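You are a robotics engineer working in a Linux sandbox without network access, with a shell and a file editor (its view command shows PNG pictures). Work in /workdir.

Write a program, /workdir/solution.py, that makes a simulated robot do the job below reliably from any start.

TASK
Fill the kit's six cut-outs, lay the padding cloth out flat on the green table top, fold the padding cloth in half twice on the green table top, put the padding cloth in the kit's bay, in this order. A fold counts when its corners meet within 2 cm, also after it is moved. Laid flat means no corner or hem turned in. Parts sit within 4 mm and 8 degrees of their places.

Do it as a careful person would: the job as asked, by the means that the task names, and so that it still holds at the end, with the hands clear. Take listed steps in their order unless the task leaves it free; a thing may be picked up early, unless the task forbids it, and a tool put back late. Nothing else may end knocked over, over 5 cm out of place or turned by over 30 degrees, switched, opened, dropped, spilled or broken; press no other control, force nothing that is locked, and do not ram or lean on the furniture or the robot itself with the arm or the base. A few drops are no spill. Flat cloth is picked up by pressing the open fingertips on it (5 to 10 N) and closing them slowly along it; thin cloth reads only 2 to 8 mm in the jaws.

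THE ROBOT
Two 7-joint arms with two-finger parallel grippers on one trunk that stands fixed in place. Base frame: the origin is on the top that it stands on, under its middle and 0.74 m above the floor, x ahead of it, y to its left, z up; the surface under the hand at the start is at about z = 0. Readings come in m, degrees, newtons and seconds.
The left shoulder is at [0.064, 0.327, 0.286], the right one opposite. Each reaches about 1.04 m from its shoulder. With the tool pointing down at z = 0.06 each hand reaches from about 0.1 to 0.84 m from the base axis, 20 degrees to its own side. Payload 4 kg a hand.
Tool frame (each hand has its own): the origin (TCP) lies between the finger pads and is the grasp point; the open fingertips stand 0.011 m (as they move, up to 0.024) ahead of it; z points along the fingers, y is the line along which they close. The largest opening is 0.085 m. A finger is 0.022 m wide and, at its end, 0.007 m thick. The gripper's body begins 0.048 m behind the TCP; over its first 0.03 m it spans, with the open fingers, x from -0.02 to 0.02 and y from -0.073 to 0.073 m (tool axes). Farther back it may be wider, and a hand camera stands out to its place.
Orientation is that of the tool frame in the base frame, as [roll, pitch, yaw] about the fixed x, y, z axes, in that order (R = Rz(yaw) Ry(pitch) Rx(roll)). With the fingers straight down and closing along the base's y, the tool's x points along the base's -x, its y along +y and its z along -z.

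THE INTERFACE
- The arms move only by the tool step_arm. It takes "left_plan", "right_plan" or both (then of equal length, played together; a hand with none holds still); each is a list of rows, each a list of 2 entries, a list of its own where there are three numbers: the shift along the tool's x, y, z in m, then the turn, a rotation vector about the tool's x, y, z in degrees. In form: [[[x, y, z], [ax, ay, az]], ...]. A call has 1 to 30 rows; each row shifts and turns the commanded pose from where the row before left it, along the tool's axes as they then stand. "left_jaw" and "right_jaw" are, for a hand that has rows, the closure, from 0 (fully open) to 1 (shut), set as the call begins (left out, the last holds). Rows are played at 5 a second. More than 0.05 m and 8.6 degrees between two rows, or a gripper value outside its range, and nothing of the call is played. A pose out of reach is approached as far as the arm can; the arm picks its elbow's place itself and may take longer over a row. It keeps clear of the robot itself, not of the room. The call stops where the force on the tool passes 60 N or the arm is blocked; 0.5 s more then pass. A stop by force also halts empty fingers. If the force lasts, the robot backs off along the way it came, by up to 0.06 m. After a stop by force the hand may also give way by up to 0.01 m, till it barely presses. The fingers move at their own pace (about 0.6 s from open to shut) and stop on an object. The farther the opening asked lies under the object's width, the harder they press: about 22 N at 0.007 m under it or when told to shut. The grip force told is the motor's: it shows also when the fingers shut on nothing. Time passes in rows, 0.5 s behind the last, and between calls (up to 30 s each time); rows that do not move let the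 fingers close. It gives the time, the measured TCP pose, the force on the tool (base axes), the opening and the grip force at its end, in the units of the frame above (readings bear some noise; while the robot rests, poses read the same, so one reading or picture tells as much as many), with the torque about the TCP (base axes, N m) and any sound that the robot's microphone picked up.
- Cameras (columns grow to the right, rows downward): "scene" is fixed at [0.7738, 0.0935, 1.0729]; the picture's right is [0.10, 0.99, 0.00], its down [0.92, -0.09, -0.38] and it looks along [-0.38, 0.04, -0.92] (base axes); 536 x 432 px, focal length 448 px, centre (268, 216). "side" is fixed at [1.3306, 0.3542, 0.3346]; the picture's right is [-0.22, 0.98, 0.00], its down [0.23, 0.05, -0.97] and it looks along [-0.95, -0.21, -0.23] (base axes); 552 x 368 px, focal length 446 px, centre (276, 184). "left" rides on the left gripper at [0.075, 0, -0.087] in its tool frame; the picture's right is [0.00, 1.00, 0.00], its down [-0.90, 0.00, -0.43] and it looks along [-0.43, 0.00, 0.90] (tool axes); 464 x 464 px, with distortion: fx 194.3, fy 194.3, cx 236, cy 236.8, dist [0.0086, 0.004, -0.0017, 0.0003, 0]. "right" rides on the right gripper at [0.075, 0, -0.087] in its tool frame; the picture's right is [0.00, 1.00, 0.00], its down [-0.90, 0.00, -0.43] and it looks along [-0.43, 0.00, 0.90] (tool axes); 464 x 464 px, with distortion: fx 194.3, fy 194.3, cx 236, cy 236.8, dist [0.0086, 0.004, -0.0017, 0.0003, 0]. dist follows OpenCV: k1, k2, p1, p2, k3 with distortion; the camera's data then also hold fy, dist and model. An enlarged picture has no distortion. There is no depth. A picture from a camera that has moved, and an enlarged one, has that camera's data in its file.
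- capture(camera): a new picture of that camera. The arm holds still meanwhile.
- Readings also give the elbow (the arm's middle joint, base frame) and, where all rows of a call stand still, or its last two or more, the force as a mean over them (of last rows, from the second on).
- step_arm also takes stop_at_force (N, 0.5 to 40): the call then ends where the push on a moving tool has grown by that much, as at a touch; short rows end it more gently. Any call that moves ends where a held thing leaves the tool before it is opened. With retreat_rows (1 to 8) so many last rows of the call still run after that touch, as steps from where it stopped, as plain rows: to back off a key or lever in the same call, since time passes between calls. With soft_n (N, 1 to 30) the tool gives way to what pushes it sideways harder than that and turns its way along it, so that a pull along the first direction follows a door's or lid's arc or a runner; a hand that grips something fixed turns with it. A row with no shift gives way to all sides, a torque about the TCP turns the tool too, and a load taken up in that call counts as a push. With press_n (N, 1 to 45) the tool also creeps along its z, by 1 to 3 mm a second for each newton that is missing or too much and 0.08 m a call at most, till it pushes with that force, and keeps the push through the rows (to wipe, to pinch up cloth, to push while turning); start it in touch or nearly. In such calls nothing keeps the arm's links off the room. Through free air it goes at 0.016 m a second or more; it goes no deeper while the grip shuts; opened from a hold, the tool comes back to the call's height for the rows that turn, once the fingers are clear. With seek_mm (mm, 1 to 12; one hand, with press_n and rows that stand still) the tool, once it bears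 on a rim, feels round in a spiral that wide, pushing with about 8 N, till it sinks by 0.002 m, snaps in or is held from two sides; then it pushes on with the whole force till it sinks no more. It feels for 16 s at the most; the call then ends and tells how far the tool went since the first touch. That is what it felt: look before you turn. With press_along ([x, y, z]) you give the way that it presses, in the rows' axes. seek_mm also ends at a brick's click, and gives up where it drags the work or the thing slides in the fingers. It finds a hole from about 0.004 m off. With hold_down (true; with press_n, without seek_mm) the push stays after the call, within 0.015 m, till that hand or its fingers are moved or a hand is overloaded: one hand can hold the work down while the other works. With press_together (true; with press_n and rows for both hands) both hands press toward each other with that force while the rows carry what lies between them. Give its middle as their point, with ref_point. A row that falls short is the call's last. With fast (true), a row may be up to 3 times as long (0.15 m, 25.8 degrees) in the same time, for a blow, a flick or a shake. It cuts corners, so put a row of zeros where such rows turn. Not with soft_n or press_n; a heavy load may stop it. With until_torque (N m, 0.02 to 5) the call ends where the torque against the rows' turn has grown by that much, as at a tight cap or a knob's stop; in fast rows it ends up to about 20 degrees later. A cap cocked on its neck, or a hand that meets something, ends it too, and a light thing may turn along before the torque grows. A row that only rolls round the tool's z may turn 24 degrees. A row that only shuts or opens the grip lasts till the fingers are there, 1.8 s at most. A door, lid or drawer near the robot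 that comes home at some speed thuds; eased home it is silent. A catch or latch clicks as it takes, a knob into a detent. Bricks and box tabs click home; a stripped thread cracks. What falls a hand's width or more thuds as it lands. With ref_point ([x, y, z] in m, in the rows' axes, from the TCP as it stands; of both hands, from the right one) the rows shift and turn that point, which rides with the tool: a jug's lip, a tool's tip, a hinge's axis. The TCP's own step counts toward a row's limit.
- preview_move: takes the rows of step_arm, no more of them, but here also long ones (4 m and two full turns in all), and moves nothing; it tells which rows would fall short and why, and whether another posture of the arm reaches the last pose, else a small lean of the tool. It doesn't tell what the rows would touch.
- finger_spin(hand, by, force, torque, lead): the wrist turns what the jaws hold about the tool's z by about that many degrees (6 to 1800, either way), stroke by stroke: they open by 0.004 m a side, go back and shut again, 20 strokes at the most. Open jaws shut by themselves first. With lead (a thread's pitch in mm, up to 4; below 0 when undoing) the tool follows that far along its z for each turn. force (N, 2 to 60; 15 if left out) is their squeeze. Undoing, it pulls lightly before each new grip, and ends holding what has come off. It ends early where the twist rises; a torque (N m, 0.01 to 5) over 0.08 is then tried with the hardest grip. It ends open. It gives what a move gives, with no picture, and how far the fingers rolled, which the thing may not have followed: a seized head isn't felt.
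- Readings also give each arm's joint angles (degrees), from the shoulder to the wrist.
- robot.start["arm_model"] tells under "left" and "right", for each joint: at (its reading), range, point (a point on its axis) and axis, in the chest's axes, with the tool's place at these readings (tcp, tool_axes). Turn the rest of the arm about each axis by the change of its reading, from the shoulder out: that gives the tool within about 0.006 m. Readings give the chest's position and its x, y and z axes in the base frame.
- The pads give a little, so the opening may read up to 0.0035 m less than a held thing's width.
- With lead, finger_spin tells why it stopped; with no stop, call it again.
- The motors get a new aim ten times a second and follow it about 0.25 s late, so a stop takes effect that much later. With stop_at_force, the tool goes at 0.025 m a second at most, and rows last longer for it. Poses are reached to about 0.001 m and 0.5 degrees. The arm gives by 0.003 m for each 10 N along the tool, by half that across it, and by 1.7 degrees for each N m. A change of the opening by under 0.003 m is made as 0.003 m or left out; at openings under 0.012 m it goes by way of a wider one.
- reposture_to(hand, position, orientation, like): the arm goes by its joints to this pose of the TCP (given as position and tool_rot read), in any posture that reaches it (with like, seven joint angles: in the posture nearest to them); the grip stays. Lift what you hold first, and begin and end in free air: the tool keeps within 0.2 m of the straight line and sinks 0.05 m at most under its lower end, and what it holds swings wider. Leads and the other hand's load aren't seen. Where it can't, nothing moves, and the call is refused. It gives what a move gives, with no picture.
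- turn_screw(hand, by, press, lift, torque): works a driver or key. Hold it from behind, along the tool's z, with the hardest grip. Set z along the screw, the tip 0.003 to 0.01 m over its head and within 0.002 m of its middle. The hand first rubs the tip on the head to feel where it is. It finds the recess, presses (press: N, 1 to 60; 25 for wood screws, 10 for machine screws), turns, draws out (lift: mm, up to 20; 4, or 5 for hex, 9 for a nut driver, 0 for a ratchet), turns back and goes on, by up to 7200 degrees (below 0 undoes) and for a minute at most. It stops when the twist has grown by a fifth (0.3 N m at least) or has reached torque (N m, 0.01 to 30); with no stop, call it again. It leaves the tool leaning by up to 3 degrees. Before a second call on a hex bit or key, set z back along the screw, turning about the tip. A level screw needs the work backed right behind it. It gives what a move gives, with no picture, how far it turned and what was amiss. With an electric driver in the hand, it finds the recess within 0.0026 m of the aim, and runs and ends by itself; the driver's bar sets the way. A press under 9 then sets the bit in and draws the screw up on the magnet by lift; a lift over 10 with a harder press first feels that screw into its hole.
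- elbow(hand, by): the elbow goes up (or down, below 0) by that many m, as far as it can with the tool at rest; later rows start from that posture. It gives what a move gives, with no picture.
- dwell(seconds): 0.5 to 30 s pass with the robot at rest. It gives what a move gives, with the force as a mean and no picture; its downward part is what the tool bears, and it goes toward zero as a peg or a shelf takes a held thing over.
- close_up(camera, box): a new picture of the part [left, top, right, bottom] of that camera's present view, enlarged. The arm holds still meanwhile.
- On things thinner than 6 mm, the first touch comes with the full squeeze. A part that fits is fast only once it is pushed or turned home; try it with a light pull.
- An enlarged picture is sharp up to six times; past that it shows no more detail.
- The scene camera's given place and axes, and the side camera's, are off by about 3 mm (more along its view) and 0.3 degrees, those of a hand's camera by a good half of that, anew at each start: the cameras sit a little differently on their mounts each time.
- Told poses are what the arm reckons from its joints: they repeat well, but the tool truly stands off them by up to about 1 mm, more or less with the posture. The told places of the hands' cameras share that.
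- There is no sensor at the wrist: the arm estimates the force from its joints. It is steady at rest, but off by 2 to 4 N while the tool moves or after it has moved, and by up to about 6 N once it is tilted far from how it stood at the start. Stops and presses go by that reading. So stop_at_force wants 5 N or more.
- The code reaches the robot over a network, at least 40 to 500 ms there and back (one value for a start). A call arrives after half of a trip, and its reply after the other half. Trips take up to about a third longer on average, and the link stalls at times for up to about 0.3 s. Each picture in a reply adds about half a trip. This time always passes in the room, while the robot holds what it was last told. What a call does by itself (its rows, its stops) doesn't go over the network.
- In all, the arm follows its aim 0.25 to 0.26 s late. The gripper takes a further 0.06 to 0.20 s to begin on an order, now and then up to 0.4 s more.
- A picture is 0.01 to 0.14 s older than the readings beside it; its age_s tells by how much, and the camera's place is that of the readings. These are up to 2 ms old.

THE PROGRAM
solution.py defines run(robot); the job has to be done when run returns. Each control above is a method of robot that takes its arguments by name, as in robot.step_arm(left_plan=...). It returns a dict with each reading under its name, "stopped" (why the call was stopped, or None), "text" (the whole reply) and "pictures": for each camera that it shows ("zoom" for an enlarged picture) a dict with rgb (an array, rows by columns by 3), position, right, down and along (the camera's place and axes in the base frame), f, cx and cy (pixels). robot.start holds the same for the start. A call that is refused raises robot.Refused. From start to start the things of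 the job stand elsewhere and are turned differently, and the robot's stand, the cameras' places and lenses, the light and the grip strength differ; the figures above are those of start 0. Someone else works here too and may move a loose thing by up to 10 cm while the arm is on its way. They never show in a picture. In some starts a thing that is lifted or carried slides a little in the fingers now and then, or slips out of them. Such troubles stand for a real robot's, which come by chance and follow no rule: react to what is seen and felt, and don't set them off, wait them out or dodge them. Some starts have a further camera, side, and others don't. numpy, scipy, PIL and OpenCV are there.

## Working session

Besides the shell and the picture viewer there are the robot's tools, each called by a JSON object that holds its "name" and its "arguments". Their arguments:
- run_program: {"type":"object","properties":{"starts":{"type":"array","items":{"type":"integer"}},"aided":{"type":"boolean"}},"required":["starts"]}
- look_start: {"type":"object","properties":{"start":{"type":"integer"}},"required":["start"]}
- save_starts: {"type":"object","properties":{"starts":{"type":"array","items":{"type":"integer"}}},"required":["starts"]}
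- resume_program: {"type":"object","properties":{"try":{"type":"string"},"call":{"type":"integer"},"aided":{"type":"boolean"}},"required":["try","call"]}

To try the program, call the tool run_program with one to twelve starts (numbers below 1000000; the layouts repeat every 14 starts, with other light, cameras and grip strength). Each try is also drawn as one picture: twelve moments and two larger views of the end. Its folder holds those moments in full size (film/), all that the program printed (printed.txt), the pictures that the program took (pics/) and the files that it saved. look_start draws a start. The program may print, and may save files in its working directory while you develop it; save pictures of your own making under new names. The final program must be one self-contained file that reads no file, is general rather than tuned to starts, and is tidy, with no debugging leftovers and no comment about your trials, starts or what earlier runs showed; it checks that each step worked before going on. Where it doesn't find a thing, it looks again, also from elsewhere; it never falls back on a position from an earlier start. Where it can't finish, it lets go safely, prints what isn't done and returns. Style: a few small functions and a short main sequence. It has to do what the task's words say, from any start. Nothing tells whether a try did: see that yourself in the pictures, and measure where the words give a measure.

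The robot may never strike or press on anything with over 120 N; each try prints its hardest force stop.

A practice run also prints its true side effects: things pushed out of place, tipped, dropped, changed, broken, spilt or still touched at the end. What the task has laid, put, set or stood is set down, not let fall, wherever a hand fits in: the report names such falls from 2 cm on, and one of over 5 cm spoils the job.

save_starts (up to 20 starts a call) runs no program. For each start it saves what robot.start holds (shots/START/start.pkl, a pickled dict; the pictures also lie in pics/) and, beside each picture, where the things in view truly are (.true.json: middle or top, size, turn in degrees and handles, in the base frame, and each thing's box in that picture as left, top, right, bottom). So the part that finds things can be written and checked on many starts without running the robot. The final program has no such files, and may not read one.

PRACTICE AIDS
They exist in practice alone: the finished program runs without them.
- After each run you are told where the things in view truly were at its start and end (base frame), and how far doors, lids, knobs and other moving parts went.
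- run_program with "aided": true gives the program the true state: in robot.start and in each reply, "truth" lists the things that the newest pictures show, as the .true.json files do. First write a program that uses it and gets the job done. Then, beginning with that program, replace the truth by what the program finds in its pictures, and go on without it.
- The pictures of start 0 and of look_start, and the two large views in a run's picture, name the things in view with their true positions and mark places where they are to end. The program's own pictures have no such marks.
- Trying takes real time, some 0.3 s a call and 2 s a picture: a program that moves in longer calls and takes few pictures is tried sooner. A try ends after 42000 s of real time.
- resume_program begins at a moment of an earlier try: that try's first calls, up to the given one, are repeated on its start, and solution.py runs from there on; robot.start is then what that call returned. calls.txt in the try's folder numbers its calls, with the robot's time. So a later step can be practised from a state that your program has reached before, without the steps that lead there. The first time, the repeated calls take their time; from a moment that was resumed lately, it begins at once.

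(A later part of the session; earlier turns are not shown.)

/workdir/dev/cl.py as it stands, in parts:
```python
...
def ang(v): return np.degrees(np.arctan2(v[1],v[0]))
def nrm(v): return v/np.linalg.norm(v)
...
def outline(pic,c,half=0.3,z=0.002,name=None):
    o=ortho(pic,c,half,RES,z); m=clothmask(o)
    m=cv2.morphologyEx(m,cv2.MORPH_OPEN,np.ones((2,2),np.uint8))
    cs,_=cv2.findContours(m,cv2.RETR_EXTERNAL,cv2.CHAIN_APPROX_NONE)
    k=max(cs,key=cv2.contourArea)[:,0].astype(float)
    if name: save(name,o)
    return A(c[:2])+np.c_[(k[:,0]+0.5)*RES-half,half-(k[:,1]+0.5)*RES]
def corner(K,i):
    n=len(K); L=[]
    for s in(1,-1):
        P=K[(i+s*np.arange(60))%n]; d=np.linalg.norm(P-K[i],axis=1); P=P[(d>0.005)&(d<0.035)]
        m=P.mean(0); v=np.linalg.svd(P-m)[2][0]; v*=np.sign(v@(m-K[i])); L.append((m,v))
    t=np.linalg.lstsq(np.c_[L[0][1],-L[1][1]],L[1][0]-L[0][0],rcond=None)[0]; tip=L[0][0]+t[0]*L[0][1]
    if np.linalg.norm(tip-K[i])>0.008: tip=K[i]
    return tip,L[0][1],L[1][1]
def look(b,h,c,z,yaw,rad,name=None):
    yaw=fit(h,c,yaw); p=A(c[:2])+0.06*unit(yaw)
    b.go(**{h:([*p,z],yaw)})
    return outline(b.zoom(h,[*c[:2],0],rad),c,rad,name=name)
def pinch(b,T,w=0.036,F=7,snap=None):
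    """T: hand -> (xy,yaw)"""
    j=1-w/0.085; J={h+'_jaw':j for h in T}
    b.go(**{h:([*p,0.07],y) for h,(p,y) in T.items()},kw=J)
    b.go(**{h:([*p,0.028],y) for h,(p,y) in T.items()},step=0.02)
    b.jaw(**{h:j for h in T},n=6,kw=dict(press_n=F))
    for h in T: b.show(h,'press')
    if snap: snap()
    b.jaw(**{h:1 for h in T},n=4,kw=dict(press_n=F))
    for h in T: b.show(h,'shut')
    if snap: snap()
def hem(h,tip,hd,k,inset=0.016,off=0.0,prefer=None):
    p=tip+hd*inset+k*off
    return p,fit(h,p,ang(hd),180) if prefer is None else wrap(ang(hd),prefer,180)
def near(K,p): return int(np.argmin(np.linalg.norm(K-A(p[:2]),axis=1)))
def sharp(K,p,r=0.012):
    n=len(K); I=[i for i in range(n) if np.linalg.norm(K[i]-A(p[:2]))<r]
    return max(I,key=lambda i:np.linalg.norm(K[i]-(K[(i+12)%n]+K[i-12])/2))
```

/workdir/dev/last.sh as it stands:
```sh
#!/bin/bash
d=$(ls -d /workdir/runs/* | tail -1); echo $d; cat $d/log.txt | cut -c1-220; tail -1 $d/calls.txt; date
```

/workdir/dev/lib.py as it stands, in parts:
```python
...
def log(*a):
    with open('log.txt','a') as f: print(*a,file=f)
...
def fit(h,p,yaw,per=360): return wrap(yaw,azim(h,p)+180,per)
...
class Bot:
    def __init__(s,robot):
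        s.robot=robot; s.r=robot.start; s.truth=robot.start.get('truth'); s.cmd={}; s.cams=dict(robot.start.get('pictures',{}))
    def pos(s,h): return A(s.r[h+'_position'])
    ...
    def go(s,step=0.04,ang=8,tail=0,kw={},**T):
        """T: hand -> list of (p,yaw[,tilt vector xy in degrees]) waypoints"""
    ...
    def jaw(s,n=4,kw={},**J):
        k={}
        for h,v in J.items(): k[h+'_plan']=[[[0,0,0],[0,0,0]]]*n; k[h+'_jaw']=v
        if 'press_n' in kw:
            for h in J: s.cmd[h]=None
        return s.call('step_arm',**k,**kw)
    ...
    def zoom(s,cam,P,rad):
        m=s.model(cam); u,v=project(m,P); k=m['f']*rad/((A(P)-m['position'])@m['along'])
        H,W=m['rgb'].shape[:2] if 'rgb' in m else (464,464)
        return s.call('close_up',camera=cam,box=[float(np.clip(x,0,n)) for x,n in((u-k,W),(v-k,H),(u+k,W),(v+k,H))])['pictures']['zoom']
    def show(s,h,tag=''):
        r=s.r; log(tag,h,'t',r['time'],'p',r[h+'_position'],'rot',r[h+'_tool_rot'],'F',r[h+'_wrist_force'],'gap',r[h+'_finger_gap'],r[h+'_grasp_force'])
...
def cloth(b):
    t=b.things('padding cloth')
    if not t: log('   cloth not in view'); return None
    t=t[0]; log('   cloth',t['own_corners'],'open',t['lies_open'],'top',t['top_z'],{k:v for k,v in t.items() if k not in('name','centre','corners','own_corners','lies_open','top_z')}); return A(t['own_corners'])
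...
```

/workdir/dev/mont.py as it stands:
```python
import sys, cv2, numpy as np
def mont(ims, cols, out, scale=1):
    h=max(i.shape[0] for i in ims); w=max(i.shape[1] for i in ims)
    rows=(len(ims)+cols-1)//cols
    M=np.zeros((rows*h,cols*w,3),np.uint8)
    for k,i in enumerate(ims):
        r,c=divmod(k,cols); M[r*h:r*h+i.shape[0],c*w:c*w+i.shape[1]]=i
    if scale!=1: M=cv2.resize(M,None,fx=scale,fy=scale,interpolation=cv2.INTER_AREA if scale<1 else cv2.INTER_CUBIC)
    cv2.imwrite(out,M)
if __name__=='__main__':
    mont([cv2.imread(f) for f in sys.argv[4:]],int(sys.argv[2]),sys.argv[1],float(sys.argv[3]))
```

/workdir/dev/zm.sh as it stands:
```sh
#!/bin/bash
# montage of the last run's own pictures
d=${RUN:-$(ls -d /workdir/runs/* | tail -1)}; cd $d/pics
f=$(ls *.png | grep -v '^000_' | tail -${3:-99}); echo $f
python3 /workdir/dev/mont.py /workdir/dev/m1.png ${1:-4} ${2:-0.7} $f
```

View /workdir/dev/m1.png

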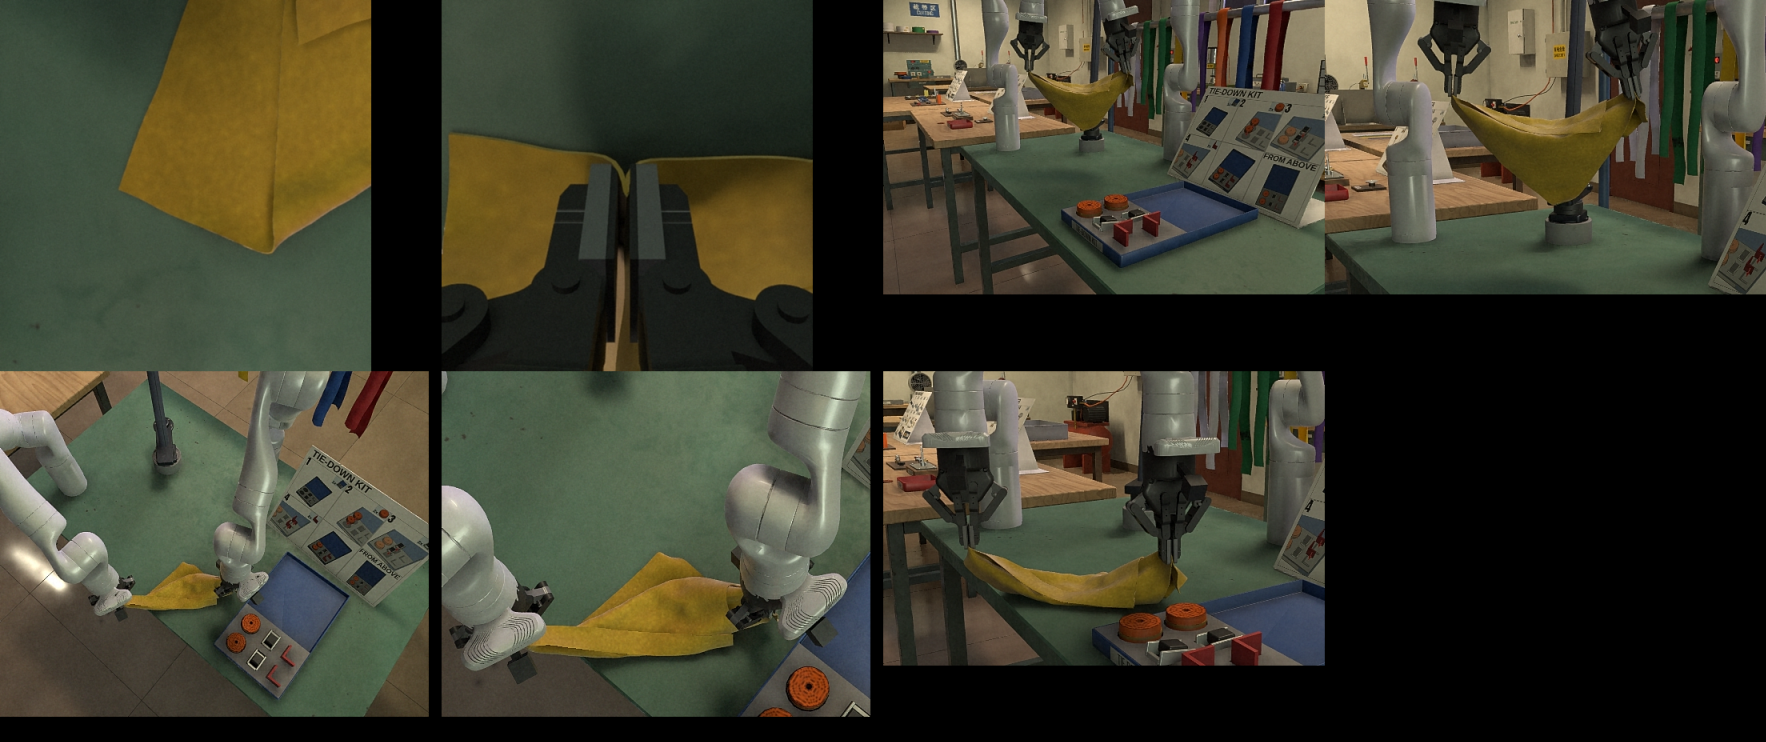

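```bash
cd /workdir && cat > solution.py <<'EOF'
import sys; sys.path.insert(0,'/workdir/dev')
from cl import *
def run(robot):
    b=Bot(robot); t=time.time()
    b.go(left=([0.47,0.15,0.04],None),right=([0.47,-0.18,0.1],None),step=0.03)
    b.jaw(left=0.4)
    b.go(left=([0.47,0.15,0.15],None))
    K=look(b,'left',[0.38,0.035],0.2,180,0.1,'k1.png'); C=cloth(b)
    tip,d1,d2=corner(K,sharp(K,K[np.argmin(K[:,0])])); log(tip,ang(d1),ang(d2))
    u=nrm(d1+d2); p=tip+0.03*u; y=fit('left',p,ang(u),180)
    pinch(b,{'left':(p,y)},w=0.036)
    b.jaw(left=1); b.show('left')
    b.zoom('left',[*p,0],0.05)
    b.go(left=([*p,0.2],None),right=([0.45,-0.18,0.22],None),step=0.03)
    b.go(left=([0.3,0.13,0.38],None),right=([0.3,-0.08,0.38],None),step=0.03,tail=2); cloth(b)
    b.zoom('side',[0.3,0.03,0.25],0.25)
    b.show('left');b.show('right')
    for d in(0.01,0.02,0.025,0.03):
        b.go(left=([0.3,0.13+d,0.38],None),right=([0.3,-0.08-d,0.38],None),step=0.005,tail=3); cloth(b)
        b.show('left');b.show('right')
    b.zoom('side',[0.3,0.03,0.25],0.25)
    b.zoom('scene',[0.3,0.03,0.25],0.25)
    log(time.time()-t,b.r['time'])
EOF
```

```text
(no output)
```

{"name": "resume_program", "arguments": {"try": "016_start0", "call": 122, "aided": true}}

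```text
start 0: the program ran to its end; ended at 325 s after 22 calls; force stops 0; side effects: lk cloth is still touched; picture: runs/017_start0/film.png
truly, at the start (base frame, m): lashing coil middle [0.396, -0.081, 0.013], turned -134.0 degrees; small cam buckle middle [0.424, 0.202, 0.01], turned -72.0 degrees; edge guard middle [0.487, 0.149, 0.018], turned -156.0 degrees; lashing coil middle [0.497, -0.009, 0.013], turned 40.0 degrees; small cam buckle middle [0.368, 0.095, 0.01], turned 47.0 degrees; edge guard middle [0.283, 0.094, 0.018], turned -145.0 degrees; padding cloth middle [0.198, -0.143, 0.019], its own corners [[0.172, -0.244, 0.007], [0.242, -0.173, 0.002], [0.282, -0.114, 0.001], [0.143, -0.093, 0.002]], 21% lying open; green table top top [0.276, 0.163, 0.0], turned 45.0 degrees; kit's bay top [0.54, 0.365, 0.004], turned 45.0 degrees; leaflet middle [0.362, 0.521, 0.133], turned 42.0 degrees; kit tray middle [0.594, 0.311, 0.012], turned 45.0 degrees
truly, at the end (base frame, m): lashing coil middle [0.598, 0.214, 0.029], turned -129.0 degrees; small cam buckle middle [0.649, 0.265, 0.026], turned 45.0 degrees; edge guard middle [0.697, 0.313, 0.034], turned 45.0 degrees; lashing coil middle [0.646, 0.165, 0.029], turned 40.0 degrees; small cam buckle middle [0.699, 0.216, 0.03], turned 45.0 degrees; edge guard middle [0.745, 0.266, 0.034], turned 45.0 degrees; padding cloth middle [0.325, -0.093, 0.161], its own corners [[0.278, -0.12, 0.365], [0.342, -0.064, 0.082], [0.328, -0.021, 0.009], [0.292, -0.131, 0.105]], 10% lying open; green table top top [0.276, 0.163, 0.0], turned 45.0 degrees; kit's bay top [0.54, 0.365, 0.004], turned 45.0 degrees
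```

```bash
cd /workdir && bash dev/last.sh; bash dev/zm.sh 4 0.8
```

```text
/workdir/runs/017_start0
   cloth [[0.447, -0.189, 0.084], [0.501, 0.094, 0.014], [0.435, 0.196, 0.001], [0.395, 0.02, 0.001]] open 0.33 top 0.084 {}
[0.38199557 0.00617171] -57.69292981858626 71.81841671872111
press left t 299.8 p [0.4117, 0.0099, 0.0252] rot [-180.0, -0.2, 6.9] F [-1.1, 0.9, 6.3] gap 0.0364 0.7
shut left t 306.3 p [0.4118, 0.0108, 0.0262] rot [-179.9, -0.1, 7.0] F [0.2, 0.4, 6.7] gap 0.0008 1.2
 left t 308.0 p [0.4118, 0.0108, 0.0262] rot [-179.9, -0.1, 7.0] F [0.1, 0.4, 6.7] gap 0.0008 1.4
   cloth [[0.279, -0.09, 0.365], [0.341, -0.04, 0.081], [0.339, -0.014, 0.011], [0.322, -0.122, 0.106]] open 0.1 top 0.365 {}
 left t 314.0 p [0.3003, 0.1304, 0.3761] rot [-179.5, 0.9, 7.0] F [-0.6, -0.1, 0.5] gap 0.0 0.0
 right t 314.0 p [0.3008, -0.0799, 0.3808] rot [-179.8, -0.1, 23.9] F [0.0, -0.6, -1.9] gap 0.0023 21.5
   cloth [[0.278, -0.1, 0.365], [0.34, -0.045, 0.082], [0.335, -0.012, 0.01], [0.29, -0.108, 0.105]] open 0.09 top 0.365 {}
 left t 317.2 p [0.3002, 0.1402, 0.3764] rot [-178.8, 1.7, 7.0] F [-0.5, 0.1, 0.8] gap 0.0 0.1
 right t 317.2 p [0.3003, -0.0899, 0.3805] rot [-179.8, -0.1, 23.9] F [0.5, -0.2, 0.6] gap 0.0023 21.6
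   cloth [[0.278, -0.11, 0.364], [0.341, -0.056, 0.081], [0.333, -0.014, 0.01], [0.293, -0.117, 0.104]] open 0.09 top 0.365 {}
 left t 319.4 p [0.3001, 0.1504, 0.3765] rot [-178.2, 2.1, 6.9] F [-0.5, 0.0, 0.6] gap 0.0 0.1
 right t 319.4 p [0.2999, -0.0999, 0.3804] rot [-179.8, -0.1, 23.9] F [0.8, 0.0, -0.3] gap 0.0023 22.0
   cloth [[0.278, -0.114, 0.364], [0.341, -0.059, 0.081], [0.332, -0.016, 0.01], [0.292, -0.124, 0.105]] open 0.1 top 0.365 {}
 left t 321.2 p [0.3001, 0.155, 0.3763] rot [-177.5, 3.0, 6.9] F [0.0, -0.3, 0.5] gap 0.0 0.0
 right t 321.2 p [0.3, -0.1047, 0.3804] rot [-179.8, -0.1, 23.9] F [1.9, 0.3, 0.1] gap 0.0023 21.5
   cloth [[0.278, -0.12, 0.365], [0.341, -0.063, 0.082], [0.329, -0.021, 0.009], [0.292, -0.13, 0.105]] open 0.1 top 0.365 {}
 left t 323.1 p [0.3006, 0.1602, 0.3763] rot [-176.8, 3.9, 6.9] F [-0.2, 1.0, 0.9] gap 0.0 0.0
 right t 323.1 p [0.3003, -0.1097, 0.3808] rot [-179.8, -0.1, 23.9] F [1.4, 0.0, -0.7] gap 0.0023 21.3
131.8929626941681 323.1
144 324.7 s close_up
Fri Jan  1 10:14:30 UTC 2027
165_zoom.png 171_zoom.png 178_zoom.png 181_side.png 182_zoom.png 188_zoom.png 189_scene.png 190_zoom.png
```

View /workdir/dev/m1.png

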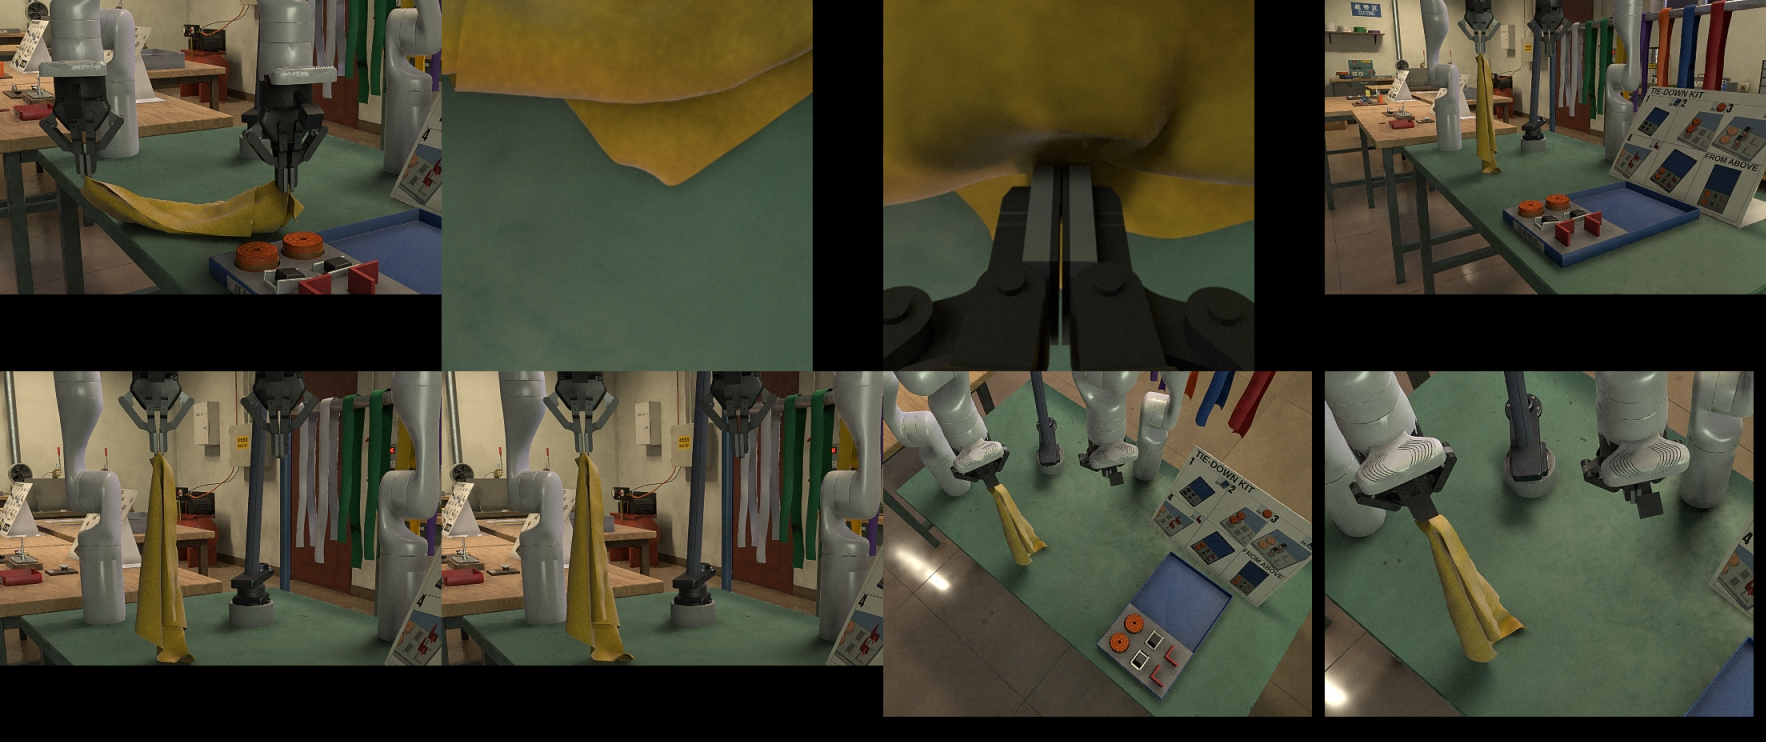

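```bash
cd /workdir && grep -H -E "^(press|shut|grip| left| right)" runs/01[0-4]*/log.txt | grep -v "^runs/010.*grip" | cut -c1-190; sed -n 1,40p runs/010_start0/solution.py; sed -n 1,40p runs/013_start0/solution.py
```

```text
runs/010_start0/log.txt:press right t 156.3 p [0.2605, -0.1258, 0.0245] rot [-179.7, 0.0, 30.3] F [0.5, -0.5, 7.3] gap 0.0396 0.8
runs/010_start0/log.txt:shut right t 159.2 p [0.2612, -0.1266, 0.0264] rot [-179.7, 0.0, 30.3] F [0.6, 0.1, 7.0] gap 0.0016 21.5
runs/012_start0/log.txt:press left t 186.9 p [0.3027, 0.06, 0.0257] rot [-179.5, 0.3, -97.4] F [0.0, 1.1, 7.4] gap 0.0368 0.5
runs/012_start0/log.txt:shut left t 190.2 p [0.3042, 0.0598, 0.0273] rot [-179.7, 0.1, -97.5] F [0.6, -1.1, 7.6] gap 0.0 17.5
runs/012_start0/log.txt: left t 195.3 p [0.2998, 0.2009, 0.3258] rot [179.7, 0.0, -97.4] F [0.4, 0.8, 0.9] gap 0.0 18.0
runs/012_start0/log.txt: right t 195.3 p [0.3001, -0.1209, 0.3299] rot [-180.0, -0.2, 30.0] F [1.8, -0.6, -0.7] gap 0.0016 22.1
runs/012_start0/log.txt: left t 200.4 p [0.3003, 0.2519, 0.3257] rot [179.7, 0.0, -97.4] F [-1.4, -0.1, 0.7] gap 0.0 17.9
runs/012_start0/log.txt: right t 200.4 p [0.3007, -0.201, 0.3293] rot [-180.0, -0.2, 29.9] F [0.3, 0.0, -0.3] gap 0.0016 22.1
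runs/013_start0/log.txt:press right t 203.4 p [0.2368, -0.0434, 0.0254] rot [-179.9, -0.1, 23.8] F [1.6, -0.7, 6.1] gap 0.0264 0.3
runs/013_start0/log.txt:press left t 203.4 p [0.3946, -0.0212, 0.0266] rot [179.9, 0.2, -33.9] F [-1.8, 1.6, 7.3] gap 0.0264 0.6
runs/013_start0/log.txt:shut right t 209.9 p [0.2369, -0.0429, 0.0256] rot [180.0, 0.0, 23.8] F [1.2, 0.6, 6.8] gap 0.0023 21.5
runs/013_start0/log.txt:shut left t 209.9 p [0.3955, -0.0207, 0.0268] rot [-179.9, -0.2, -34.3] F [-0.3, -0.3, 6.4] gap 0.0 6.5
runs/013_start0/log.txt: left t 216.1 p [0.3298, 0.1199, 0.3596] rot [-179.9, -0.1, -34.3] F [1.4, 0.6, 0.9] gap 0.0 6.1
runs/013_start0/log.txt: right t 216.1 p [0.3299, -0.0998, 0.3599] rot [179.8, 0.1, 23.8] F [0.7, -0.6, -0.7] gap 0.0023 22.3
runs/013_start0/log.txt: left t 221.5 p [0.3302, 0.1704, 0.3597] rot [-179.9, -0.1, -34.3] F [-0.4, 0.5, -0.1] gap 0.0 5.9
runs/013_start0/log.txt: right t 221.5 p [0.3282, -0.1501, 0.3597] rot [179.8, 0.1, 23.8] F [2.6, -0.7, 0.0] gap 0.0023 21.7
import sys; sys.path.insert(0,'/workdir/dev')
from lib import *
def run(robot):
    b=Bot(robot)
    g=[0.311,0.033]; s=[0.6979,0.2163]
    b.go(left=[([*g,0.1],138),([*g,0.07],138)],tail=2,kw=dict(left_jaw=0.3))
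    b.go(left=([*g,0.031],138),step=0.015,tail=1); b.jaw(left=1)
    b.go(left=[([*g,0.09],138),([*s,0.09],135),([*s,0.06],135)],tail=2)
    b.go(left=([*s,0.046],135),step=0.003); b.jaw(left=0.45)
    b.go(left=[([*s,0.12],135),([0.45,0.3,0.35],180)])
    b.zoom('scene',[0.2,-0.14,0],0.15); C=cloth(b)
    c=C[2][:2]; d=C[:,:2].mean(0)-c; d/=np.linalg.norm(d); p=c+0.025*d
    yaw=fit('right',p,np.degrees(np.arctan2(d[1],d[0])),180); log(p,yaw)
    b.go(right=[([*p,0.15],yaw),([*p,0.04],yaw)],kw=dict(right_jaw=0.55),tail=2)
    b.zoom('right',[*p,0],0.06)
    b.go(right=([*p,0.015],yaw),step=0.003,kw=dict(stop_at_force=6)); b.show('right','touch')
    b.jaw(right=0.55,kw=dict(press_n=7)); b.show('right','press')
    b.zoom('right',[*p,0],0.06)
    b.jaw(right=1,n=5,kw=dict(press_n=7)); b.show('right','shut')
    b.zoom('right',[*p,0],0.06)
    b.go(right=([*p,0.1],yaw),step=0.02); b.show('right','lift')
    b.zoom('right',[*p,0.07],0.06)
    b.zoom('side',[*p,0.07],0.08);cloth(b)
    b.go(right=([0.33,0.0,0.5],yaw),step=0.03,tail=5); b.show('right','lift')
    b.zoom('side',[0.33,0.0,0.25],0.28);cloth(b)
    b.zoom('scene',[0.33,0.0,0.25],0.28);cloth(b)
    b.cap('right')
import sys; sys.path.insert(0,'/workdir/dev')
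from cl import *
def run(robot):
    b=Bot(robot); t=time.time()
    K=look(b,'left',[0.33,0.0],0.28,150,0.2,'k1.png'); C=cloth(b)
    T={}
    for h,c in(('right',C[0]),('left',C[1])):
        tip,d1,d2=corner(K,sharp(K,c)); log(tip,ang(d1),ang(d2))
        u=nrm(d1+d2); p=tip+0.024*u; T[h]=(p,fit(h,p,ang(u),180))
    log(T)
    pinch(b,T,w=0.026)
    b.zoom('left',[*T['left'][0],0],0.05);b.zoom('right',[*T['right'][0],0],0.05)
    b.go(left=([*T['left'][0],0.2],None),right=([*T['right'][0],0.2],None),step=0.03)
    b.go(left=([0.33,0.12,0.36],None),right=([0.33,-0.1,0.36],None),step=0.03,tail=2); cloth(b)
    b.zoom('side',[0.3,0.03,0.22],0.25)
    b.show('left');b.show('right')
    b.go(left=([0.33,0.17,0.36],None),right=([0.33,-0.15,0.36],None),step=0.004,kw=dict(stop_at_force=5))
    b.show('left');b.show('right')
    b.zoom('side',[0.3,0.03,0.22],0.25); cloth(b)
    b.cap('left');b.cap('right')
    log(time.time()-t,b.r['time'])
```

```bash
cd /workdir && cat > solution.py <<'EOF'
import sys; sys.path.insert(0,'/workdir/dev')
from cl import *
def run(robot):
    b=Bot(robot); t=time.time()
    K=outline(robot.start['pictures']['zoom'],[0.37,0.1],0.12,name='k1.png')
    tip,d1,d2=corner(K,np.argmax(K[:,1])); log(tip,ang(d1),ang(d2))
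    p=tip+0.065*d2+0.014*d1; y=fit('left',p,ang(d2)+90,180)
    h='left'; w=0.04; j=1-w/0.085
    b.go(left=([*p,0.07],y),kw=dict(left_jaw=j))
    for mode in('press','fast','steps','press12'):
        b.go(left=([*p,0.028],y),step=0.02)
        r=b.jaw(left=j,n=6,kw=dict(press_n=7)); b.show(h,mode+' press'); log(r['text'][:300].replace('\n',' | '))
        if mode=='press':
            r=b.jaw(left=1,n=4,kw=dict(press_n=7)); b.show(h,'shut'); log(r['text'].replace('\n',' | '))
            r=b.jaw(left=1,n=4,kw=dict(press_n=7)); b.show(h,'shut again')
            r=b.jaw(left=0.95,n=4); b.show(h,'0.95')
            r=b.jaw(left=1,n=4); b.show(h,'1')
        if mode=='press12':
            r=b.jaw(left=1,n=20,kw=dict(press_n=7)); b.show(h,'shut'); log(r['text'][:300].replace('\n',' | '))
        if mode=='fast':
            r=b.jaw(left=1,n=4); b.show(h,'shut')
        if mode=='steps':
            for g in(0.032,0.024,0.016,0): r=b.jaw(left=1-g/0.085,n=1); b.show(h,'step')
        b.zoom('left',[*p,0],0.05)
        b.go(left=([*p,0.05],y),step=0.02); b.show(h,'lift')
        b.go(left=([*p,0.0275],y),step=0.02)
        b.jaw(left=j); b.show(h,'open')
        b.go(left=([*p,0.06],y),step=0.02)
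        b.zoom('left',[*p,0],0.07)
    log(time.time()-t,b.r['time'])
EOF
```

```text
(no output)
```

{"name": "resume_program", "arguments": {"try": "015_start0", "call": 109, "aided": true}}

```text
start 0: the program ran to its end; ended at 338 s after 43 calls; force stops 0; side effects: lk cloth is still touched; picture: runs/018_start0/film.png
truly, at the start (base frame, m): lashing coil middle [0.396, -0.081, 0.013], turned -134.0 degrees; small cam buckle middle [0.424, 0.202, 0.01], turned -72.0 degrees; edge guard middle [0.487, 0.149, 0.018], turned -156.0 degrees; lashing coil middle [0.497, -0.009, 0.013], turned 40.0 degrees; small cam buckle middle [0.368, 0.095, 0.01], turned 47.0 degrees; edge guard middle [0.283, 0.094, 0.018], turned -145.0 degrees; padding cloth middle [0.198, -0.143, 0.019], its own corners [[0.172, -0.244, 0.007], [0.242, -0.173, 0.002], [0.282, -0.114, 0.001], [0.143, -0.093, 0.002]], 21% lying open; green table top top [0.276, 0.163, 0.0], turned 45.0 degrees; kit's bay top [0.54, 0.365, 0.004], turned 45.0 degrees; leaflet middle [0.362, 0.521, 0.133], turned 42.0 degrees; kit tray middle [0.594, 0.311, 0.012], turned 45.0 degrees
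truly, at the end (base frame, m): lashing coil middle [0.598, 0.214, 0.029], turned -129.0 degrees; small cam buckle middle [0.649, 0.265, 0.026], turned 45.0 degrees; edge guard middle [0.697, 0.313, 0.034], turned 45.0 degrees; lashing coil middle [0.646, 0.165, 0.029], turned 40.0 degrees; small cam buckle middle [0.699, 0.216, 0.03], turned 45.0 degrees; edge guard middle [0.745, 0.266, 0.034], turned 45.0 degrees; padding cloth middle [0.4, -0.053, 0.03], its own corners [[0.348, -0.19, 0.164], [0.43, 0.021, 0.012], [0.43, 0.131, 0.001], [0.401, -0.09, 0.001]], 37% lying open; green table top top [0.276, 0.163, 0.0], turned 45.0 degrees; kit's bay top [0.54, 0.365, 0.004], turned 45.0 degrees; kit tray middle [0.594, 0.311, 0.012], turned 45.0 degrees; leaflet middle [0.362, 0.521, 0.133], turned 42.0 degrees
```

```bash
cd /workdir && d=$(ls -d runs/* | tail -1); cat $d/log.txt | cut -c1-900; bash dev/zm.sh 4 0.8 8
```

```text
[0.39049889 0.13785981] -146.04508675542914 -53.89867162899436
press press left t 267.3 p [0.4169, 0.0774, 0.0241] rot [179.9, -0.2, 36.1] F [-2.1, 0.5, 6.8] gap 0.0404 1.1
time: 267.3 | left_position: [0.4169, 0.0774, 0.0241] | left_tool_rot: [179.9, -0.2, 36.1] | left_wrist_force: [-2.1, 0.5, 6.8] | left_mean force: [-1.69, 0.55, 4.7] | left_torque: [0.11, -0.17, -0.02] | left_finger_gap: 0.0404 | left_grasp_force: 1.1 | left_joint angles: [28.6, 41.6, -9.7, 108.1, 12.8, 31.2, -83.0
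shut left t 269.4 p [0.418, 0.0767, 0.0259] rot [179.6, -0.3, 36.1] F [-0.3, 0.5, 6.2] gap 0.0023 21.4
time: 269.4 | left_position: [0.418, 0.0767, 0.0259] | left_tool_rot: [179.6, -0.3, 36.1] | left_wrist_force: [-0.3, 0.5, 6.2] | left_mean force: [-0.37, 0.5, 6.62] | left_torque: [-0.13, -0.3, 0.04] | left_finger_gap: 0.0023 | left_grasp_force: 21.4 | left_joint angles: [28.6, 41.3, -9.7, 108.1, 12.8, 31.1, -83.0] | left_elbow: [0.306, 0.202, 0.6031] | right_position: [0.3697, -0.1798, 0.1797] | right_tool_rot: [-179.8, 0.0, 23.8] | right_wrist_force: [1.4, 0.2, -1.4] | right_mean force: [1.32, 0.34, -1.31] | right_torque: [0.05, 0.2, 0.17] | right_finger_gap: 0.0023 | right_grasp_force: 21.8 | right_joint angles: [-6.3, 19.2, -40.2, 114.9, 15.5, 51.2, -18.4] | right_elbow: [0.1929, -0.3521, 0.6851] | left joints allow a turn about the tool's z of: [310.0, -160.0] | chest position: [0.0001, 0.0, 0.2859] | chest axes: [[1.0, 0.0, 0.0001], [0.0, 1.0, 0.0], [-0.0001, 0.0, 1.0]]
shut again left t 271.1 p [0.418, 0.0768, 0.0259] rot [179.6, -0.3, 36.1] F [-0.4, 0.1, 6.4] gap 0.0023 21.7
0.95 left t 274.2 p [0.4178, 0.0768, 0.0263] rot [179.6, -0.3, 36.2] F [0.2, -0.6, 1.3] gap 0.0123 0.0
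1 left t 276.1 p [0.4179, 0.0767, 0.0262] rot [179.6, -0.3, 36.2] F [1.2, -0.4, 1.7] gap 0.0023 21.5
lift left t 278.1 p [0.4158, 0.0786, 0.0466] rot [-179.8, 0.3, 36.2] F [-1.0, -0.5, -0.4] gap 0.0023 21.6
open left t 281.9 p [0.4163, 0.0779, 0.0262] rot [-179.8, 0.3, 36.2] F [0.4, 0.9, 0.1] gap 0.0404 0.0
fast press left t 287.2 p [0.4162, 0.0781, 0.024] rot [-179.8, 0.3, 36.1] F [-0.8, 0.4, 7.1] gap 0.0408 0.8
time: 287.2 | left_position: [0.4162, 0.0781, 0.024] | left_tool_rot: [-179.8, 0.3, 36.1] | left_wrist_force: [-0.8, 0.4, 7.1] | left_mean force: [-0.78, 0.27, 6.2] | left_torque: [0.02, 0.03, -0.03] | left_finger_gap: 0.0408 | left_grasp_force: 0.8 | left_joint angles: [28.5, 41.7, -9.4, 107.8, 11.5, 31.7, -81.5] | 
shut left t 293.7 p [0.4172, 0.0771, 0.0259] rot [-179.8, 0.2, 36.0] F [-2.0, -0.1, 11.5] gap 0.0068 3.6
lift left t 296.1 p [0.4157, 0.0787, 0.0448] rot [-179.8, 0.2, 36.0] F [-0.6, -0.1, 0.5] gap 0.0032 21.3
open left t 300.4 p [0.416, 0.0785, 0.0276] rot [-179.8, 0.2, 36.0] F [-0.1, -0.8, 0.3] gap 0.04 0.1
steps press left t 305.6 p [0.4166, 0.0778, 0.0243] rot [179.8, 0.2, 36.0] F [0.2, 0.5, 6.3] gap 0.0408 1.4
time: 305.6 | left_position: [0.4166, 0.0778, 0.0243] | left_tool_rot: [179.8, 0.2, 36.0] | left_wrist_force: [0.2, 0.5, 6.3] | left_mean force: [0.48, 0.2, 6.18] | left_torque: [0.01, -0.03, 0.07] | left_finger_gap: 0.0408 | left_grasp_force: 1.4 | left_joint angles: [29.0, 41.4, -8.7, 108.1, 10.6, 31.1, -80.7] | le
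step left t 306.9 p [0.4169, 0.0769, 0.0255] rot [179.6, -0.1, 36.0] F [-0.8, 0.4, 9.5] gap 0.0316 1.1
step left t 308.4 p [0.418, 0.0759, 0.0262] rot [179.5, -0.1, 36.0] F [1.7, -2.1, 9.0] gap 0.0224 2.1
step left t 309.9 p [0.418, 0.0759, 0.0265] rot [179.3, -0.2, 36.0] F [1.1, -2.2, 9.6] gap 0.0133 1.4
step left t 311.6 p [0.4165, 0.0776, 0.0264] rot [180.0, 0.0, 35.8] F [-0.7, 0.4, 11.3] gap 0.0029 21.8
lift left t 313.5 p [0.4163, 0.0789, 0.0446] rot [180.0, 0.0, 36.3] F [0.2, -0.1, -0.1] gap 0.0023 22.2
open left t 317.8 p [0.4168, 0.078, 0.0273] rot [179.8, 0.0, 36.2] F [-0.5, 0.0, -0.3] gap 0.0404 0.0
press12 press left t 323.2 p [0.4177, 0.0781, 0.0244] rot [179.7, -0.2, 36.7] F [-1.2, 0.4, 7.0] gap 0.0408 1.0
time: 323.2 | left_position: [0.4177, 0.0781, 0.0244] | left_tool_rot: [179.7, -0.2, 36.7] | left_wrist_force: [-1.2, 0.4, 7.0] | left_mean force: [-1.13, 0.55, 6.81] | left_torque: [-0.05, -0.22, 0.09] | left_finger_gap: 0.0408 | left_grasp_force: 1.0 | left_joint angles: [29.9, 41.3, -7.5, 108.2, 9.8, 30.8, -80.6
shut left t 329.1 p [0.4179, 0.0775, 0.0266] rot [179.9, 0.0, 36.5] F [0.1, 0.4, 7.0] gap 0.0023 22.5
time: 329.1 | left_position: [0.4179, 0.0775, 0.0266] | left_tool_rot: [179.9, 0.0, 36.5] | left_wrist_force: [0.1, 0.4, 7.0] | left_mean force: [0.11, 0.38, 6.99] | left_torque: [-0.07, -0.18, -0.07] | left_finger_gap: 0.0023 | left_grasp_force: 22.5 | left_joint angles: [29.7, 41.2, -7.7, 107.8, 9.6, 31.6, -80.3]
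lift left t 331.8 p [0.4168, 0.0785, 0.0456] rot [-179.5, 0.0, 36.0] F [-0.5, 0.3, -0.7] gap 0.0023 21.6
open left t 336.0 p [0.4167, 0.0791, 0.0269] rot [-179.7, 0.0, 36.0] F [-0.6, -0.2, 0.1] gap 0.0404 0.0
259.5283329486847 337.3
159_zoom.png 164_zoom.png 169_zoom.png 174_zoom.png 182_zoom.png 187_zoom.png 192_zoom.png 197_zoom.png
```

View /workdir/dev/m1.png

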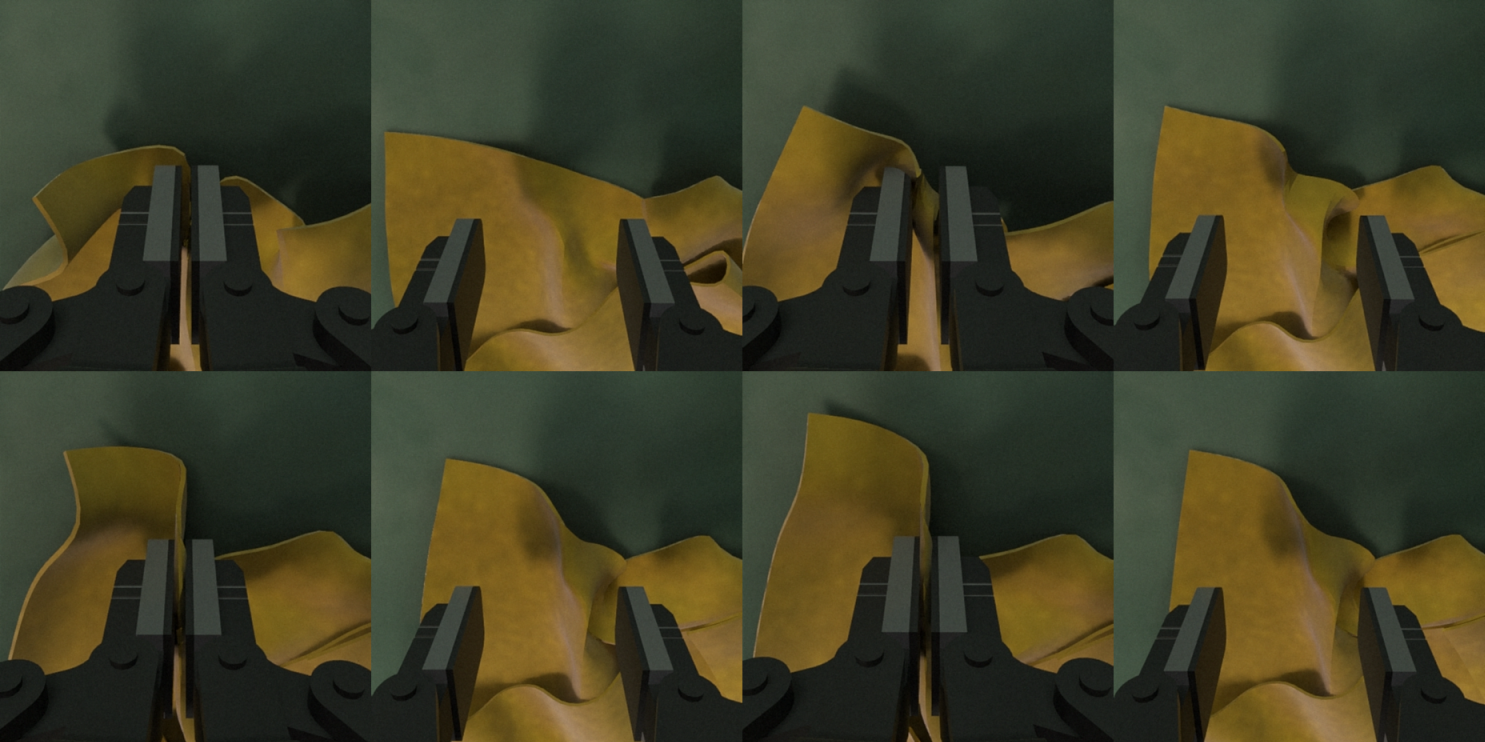

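```bash
cd /workdir && python3 - <<'EOF'
s=open('dev/cl.py').read()
s=s.replace("""    for h in T: b.show(h,'shut')
""","""    for h in T: b.show(h,'shut')
    for h in T:
        if b.r[h+'_grasp_force']<15 and b.r[h+'_finger_gap']>0.0004:
            b.jaw(**{h:0.9},n=1); b.jaw(**{h:1},n=1); b.show(h,'again')
""")
s=s.replace("n=6,kw=dict(press_n=F)","n=5,kw=dict(press_n=F)")
s=s.replace("([*p,0.028],y) for h","([*p,0.026],y) for h")
open('dev/cl.py','w').write(s)
EOF
cat > solution.py <<'EOF'
import sys; sys.path.insert(0,'/workdir/dev')
from cl import *
def run(robot):
    b=Bot(robot); t=time.time()
    b.go(left=([0.52,0.13,0.045],None),right=([0.53,-0.19,0.1],None),step=0.03)
    b.jaw(left=0.4)
    b.go(left=([0.52,0.13,0.15],None))
    K=look(b,'left',[0.40,0.03],0.2,180,0.1,'k1.png'); C=cloth(b)
    tip,d1,d2=corner(K,sharp(K,K[np.argmin(K[:,0])])); log(tip,ang(d1),ang(d2))
    u=nrm(d1+d2); p=tip+0.026*u; y=fit('left',p,ang(u),180)
    pinch(b,{'left':(p,y)},w=0.03)
    b.zoom('left',[*p,0],0.05)
    b.go(left=([*p,0.2],None),right=([0.5,-0.18,0.22],None),step=0.03)
    b.show('left')
    if b.r['left_finger_gap']<0.0005: return
    b.go(left=([0.3,0.13,0.38],None),right=([0.3,-0.08,0.38],None),step=0.03,tail=2); cloth(b)
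    b.zoom('side',[0.3,0.03,0.25],0.25)
    b.show('left');b.show('right')
    for d in(0.01,0.02,0.03):
        b.go(left=([0.3,0.13+d,0.38],None),right=([0.3,-0.08-d,0.38],None),step=0.005,tail=3); cloth(b)
        b.show('left');b.show('right')
    b.zoom('side',[0.3,0.03,0.25],0.25)
    b.zoom('scene',[0.3,0.03,0.25],0.25)
    log(time.time()-t,b.r['time'])
EOF
```

```text
(no output)
```

{"name": "resume_program", "arguments": {"try": "016_start0", "call": 122, "aided": true}}

```text
start 0: the program ran to its end; ended at 317 s after 13 calls; force stops 0; side effects: lk cloth is still touched; picture: runs/019_start0/film.png
truly, at the start (base frame, m): lashing coil middle [0.396, -0.081, 0.013], turned -134.0 degrees; small cam buckle middle [0.424, 0.202, 0.01], turned -72.0 degrees; edge guard middle [0.487, 0.149, 0.018], turned -156.0 degrees; lashing coil middle [0.497, -0.009, 0.013], turned 40.0 degrees; small cam buckle middle [0.368, 0.095, 0.01], turned 47.0 degrees; edge guard middle [0.283, 0.094, 0.018], turned -145.0 degrees; padding cloth middle [0.198, -0.143, 0.019], its own corners [[0.172, -0.244, 0.007], [0.242, -0.173, 0.002], [0.282, -0.114, 0.001], [0.143, -0.093, 0.002]], 21% lying open; green table top top [0.276, 0.163, 0.0], turned 45.0 degrees; kit's bay top [0.54, 0.365, 0.004], turned 45.0 degrees; leaflet middle [0.362, 0.521, 0.133], turned 42.0 degrees; kit tray middle [0.594, 0.311, 0.012], turned 45.0 degrees
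truly, at the end (base frame, m): lashing coil middle [0.598, 0.214, 0.029], turned -129.0 degrees; small cam buckle middle [0.649, 0.265, 0.026], turned 45.0 degrees; edge guard middle [0.697, 0.313, 0.034], turned 45.0 degrees; lashing coil middle [0.646, 0.165, 0.029], turned 40.0 degrees; small cam buckle middle [0.699, 0.216, 0.03], turned 45.0 degrees; edge guard middle [0.745, 0.266, 0.034], turned 45.0 degrees; padding cloth middle [0.508, -0.073, 0.046], its own corners [[0.478, -0.19, 0.204], [0.556, -0.001, 0.01], [0.47, 0.107, 0.001], [0.4, -0.083, 0.001]], 33% lying open; green table top top [0.276, 0.163, 0.0], turned 45.0 degrees; kit's bay top [0.54, 0.365, 0.004], turned 45.0 degrees; kit tray middle [0.594, 0.311, 0.012], turned 45.0 degrees
```

```bash
cd /workdir && bash dev/last.sh; bash dev/zm.sh 4 0.8
```

```text
/workdir/runs/019_start0
   cloth [[0.508, -0.199, 0.084], [0.533, 0.082, 0.015], [0.5, 0.175, 0.001], [0.389, -0.006, 0.001]] open 0.37 top 0.084 {}
[ 0.38856145 -0.00687578] -48.78764144361154 45.63180310365254
press left t 299.8 p [0.4144, -0.0071, 0.0252] rot [179.9, 0.0, -1.4] F [-1.9, 2.6, 7.1] gap 0.0304 1.6
shut left t 306.3 p [0.4152, -0.0077, 0.026] rot [-179.9, -0.3, -1.4] F [-0.8, -1.0, 7.1] gap 0.0012 1.4
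again left t 313.9 p [0.4152, -0.0076, 0.0263] rot [-179.7, -0.1, -1.4] F [-0.5, 0.9, 0.2] gap 0.0 7.5
 left t 316.6 p [0.4138, -0.0067, 0.1964] rot [179.8, -0.1, -1.4] F [-0.5, 0.1, 0.2] gap 0.0 7.4
135 316.6 s step_arm
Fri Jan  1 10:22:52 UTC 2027
166_zoom.png 171_zoom.png 179_zoom.png
```

View /workdir/dev/m1.png

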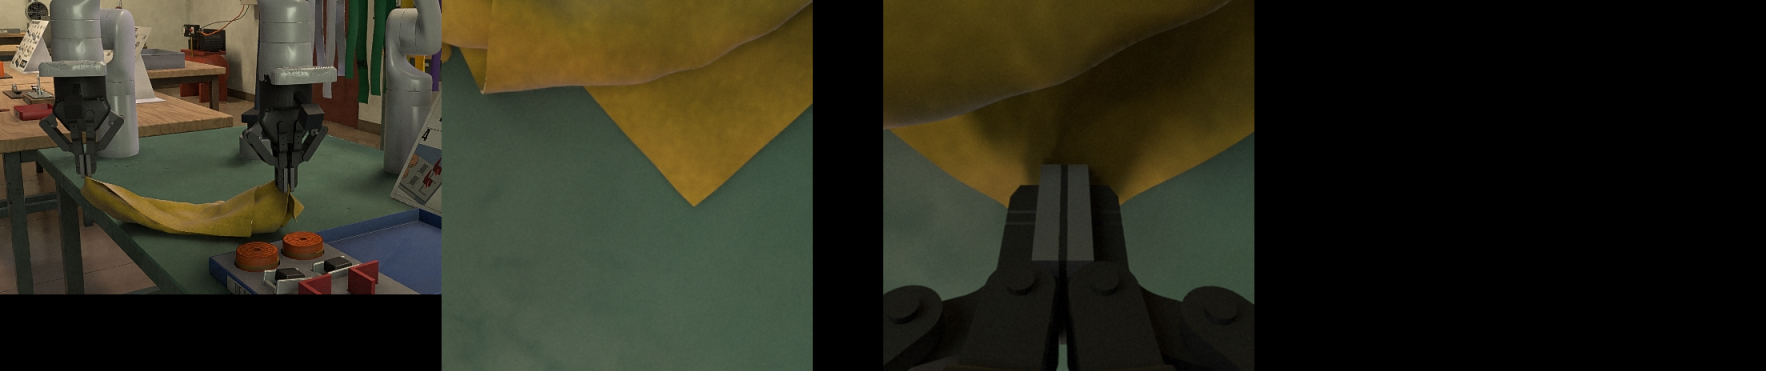

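```bash
cd /workdir && grep -n close_up runs/019_start0/calls.txt | tail -3; cat > solution.py <<'EOF'
import sys; sys.path.insert(0,'/workdir/dev')
from cl import *
def run(robot):
    b=Bot(robot); t=time.time()
    K=outline(robot.start['pictures']['zoom'],[0.40,0.03],0.1,name='k1.png')
    tip,d1,d2=corner(K,sharp(K,K[np.argmin(K[:,0])])); log(tip,ang(d1),ang(d2))
    u=nrm(d1+d2); p=tip+0.032*u; y=fit('left',p,ang(u),180)
    pinch(b,{'left':(p,y)},w=0.046)
    b.zoom('left',[*p,0],0.05)
    b.go(left=([*p,0.2],None),right=([0.5,-0.18,0.22],None),step=0.03)
    b.show('left')
    if b.r['left_finger_gap']<0.0005: return
    b.go(left=([0.3,0.13,0.38],None),right=([0.3,-0.08,0.38],None),step=0.03,tail=2); cloth(b)
    b.zoom('side',[0.3,0.03,0.25],0.25)
    b.show('left');b.show('right')
    for d in(0.01,0.02,0.03):
        b.go(left=([0.3,0.13+d,0.38],None),right=([0.3,-0.08-d,0.38],None),step=0.005,tail=3); cloth(b)
        b.show('left');b.show('right')
    b.zoom('side',[0.3,0.03,0.25],0.25)
    b.zoom('scene',[0.3,0.03,0.25],0.25)
    log(time.time()-t,b.r['time'])
EOF
```

```text
122:122 285.9 s close_up
127:127 294.3 s close_up
134:134 314.3 s close_up
```

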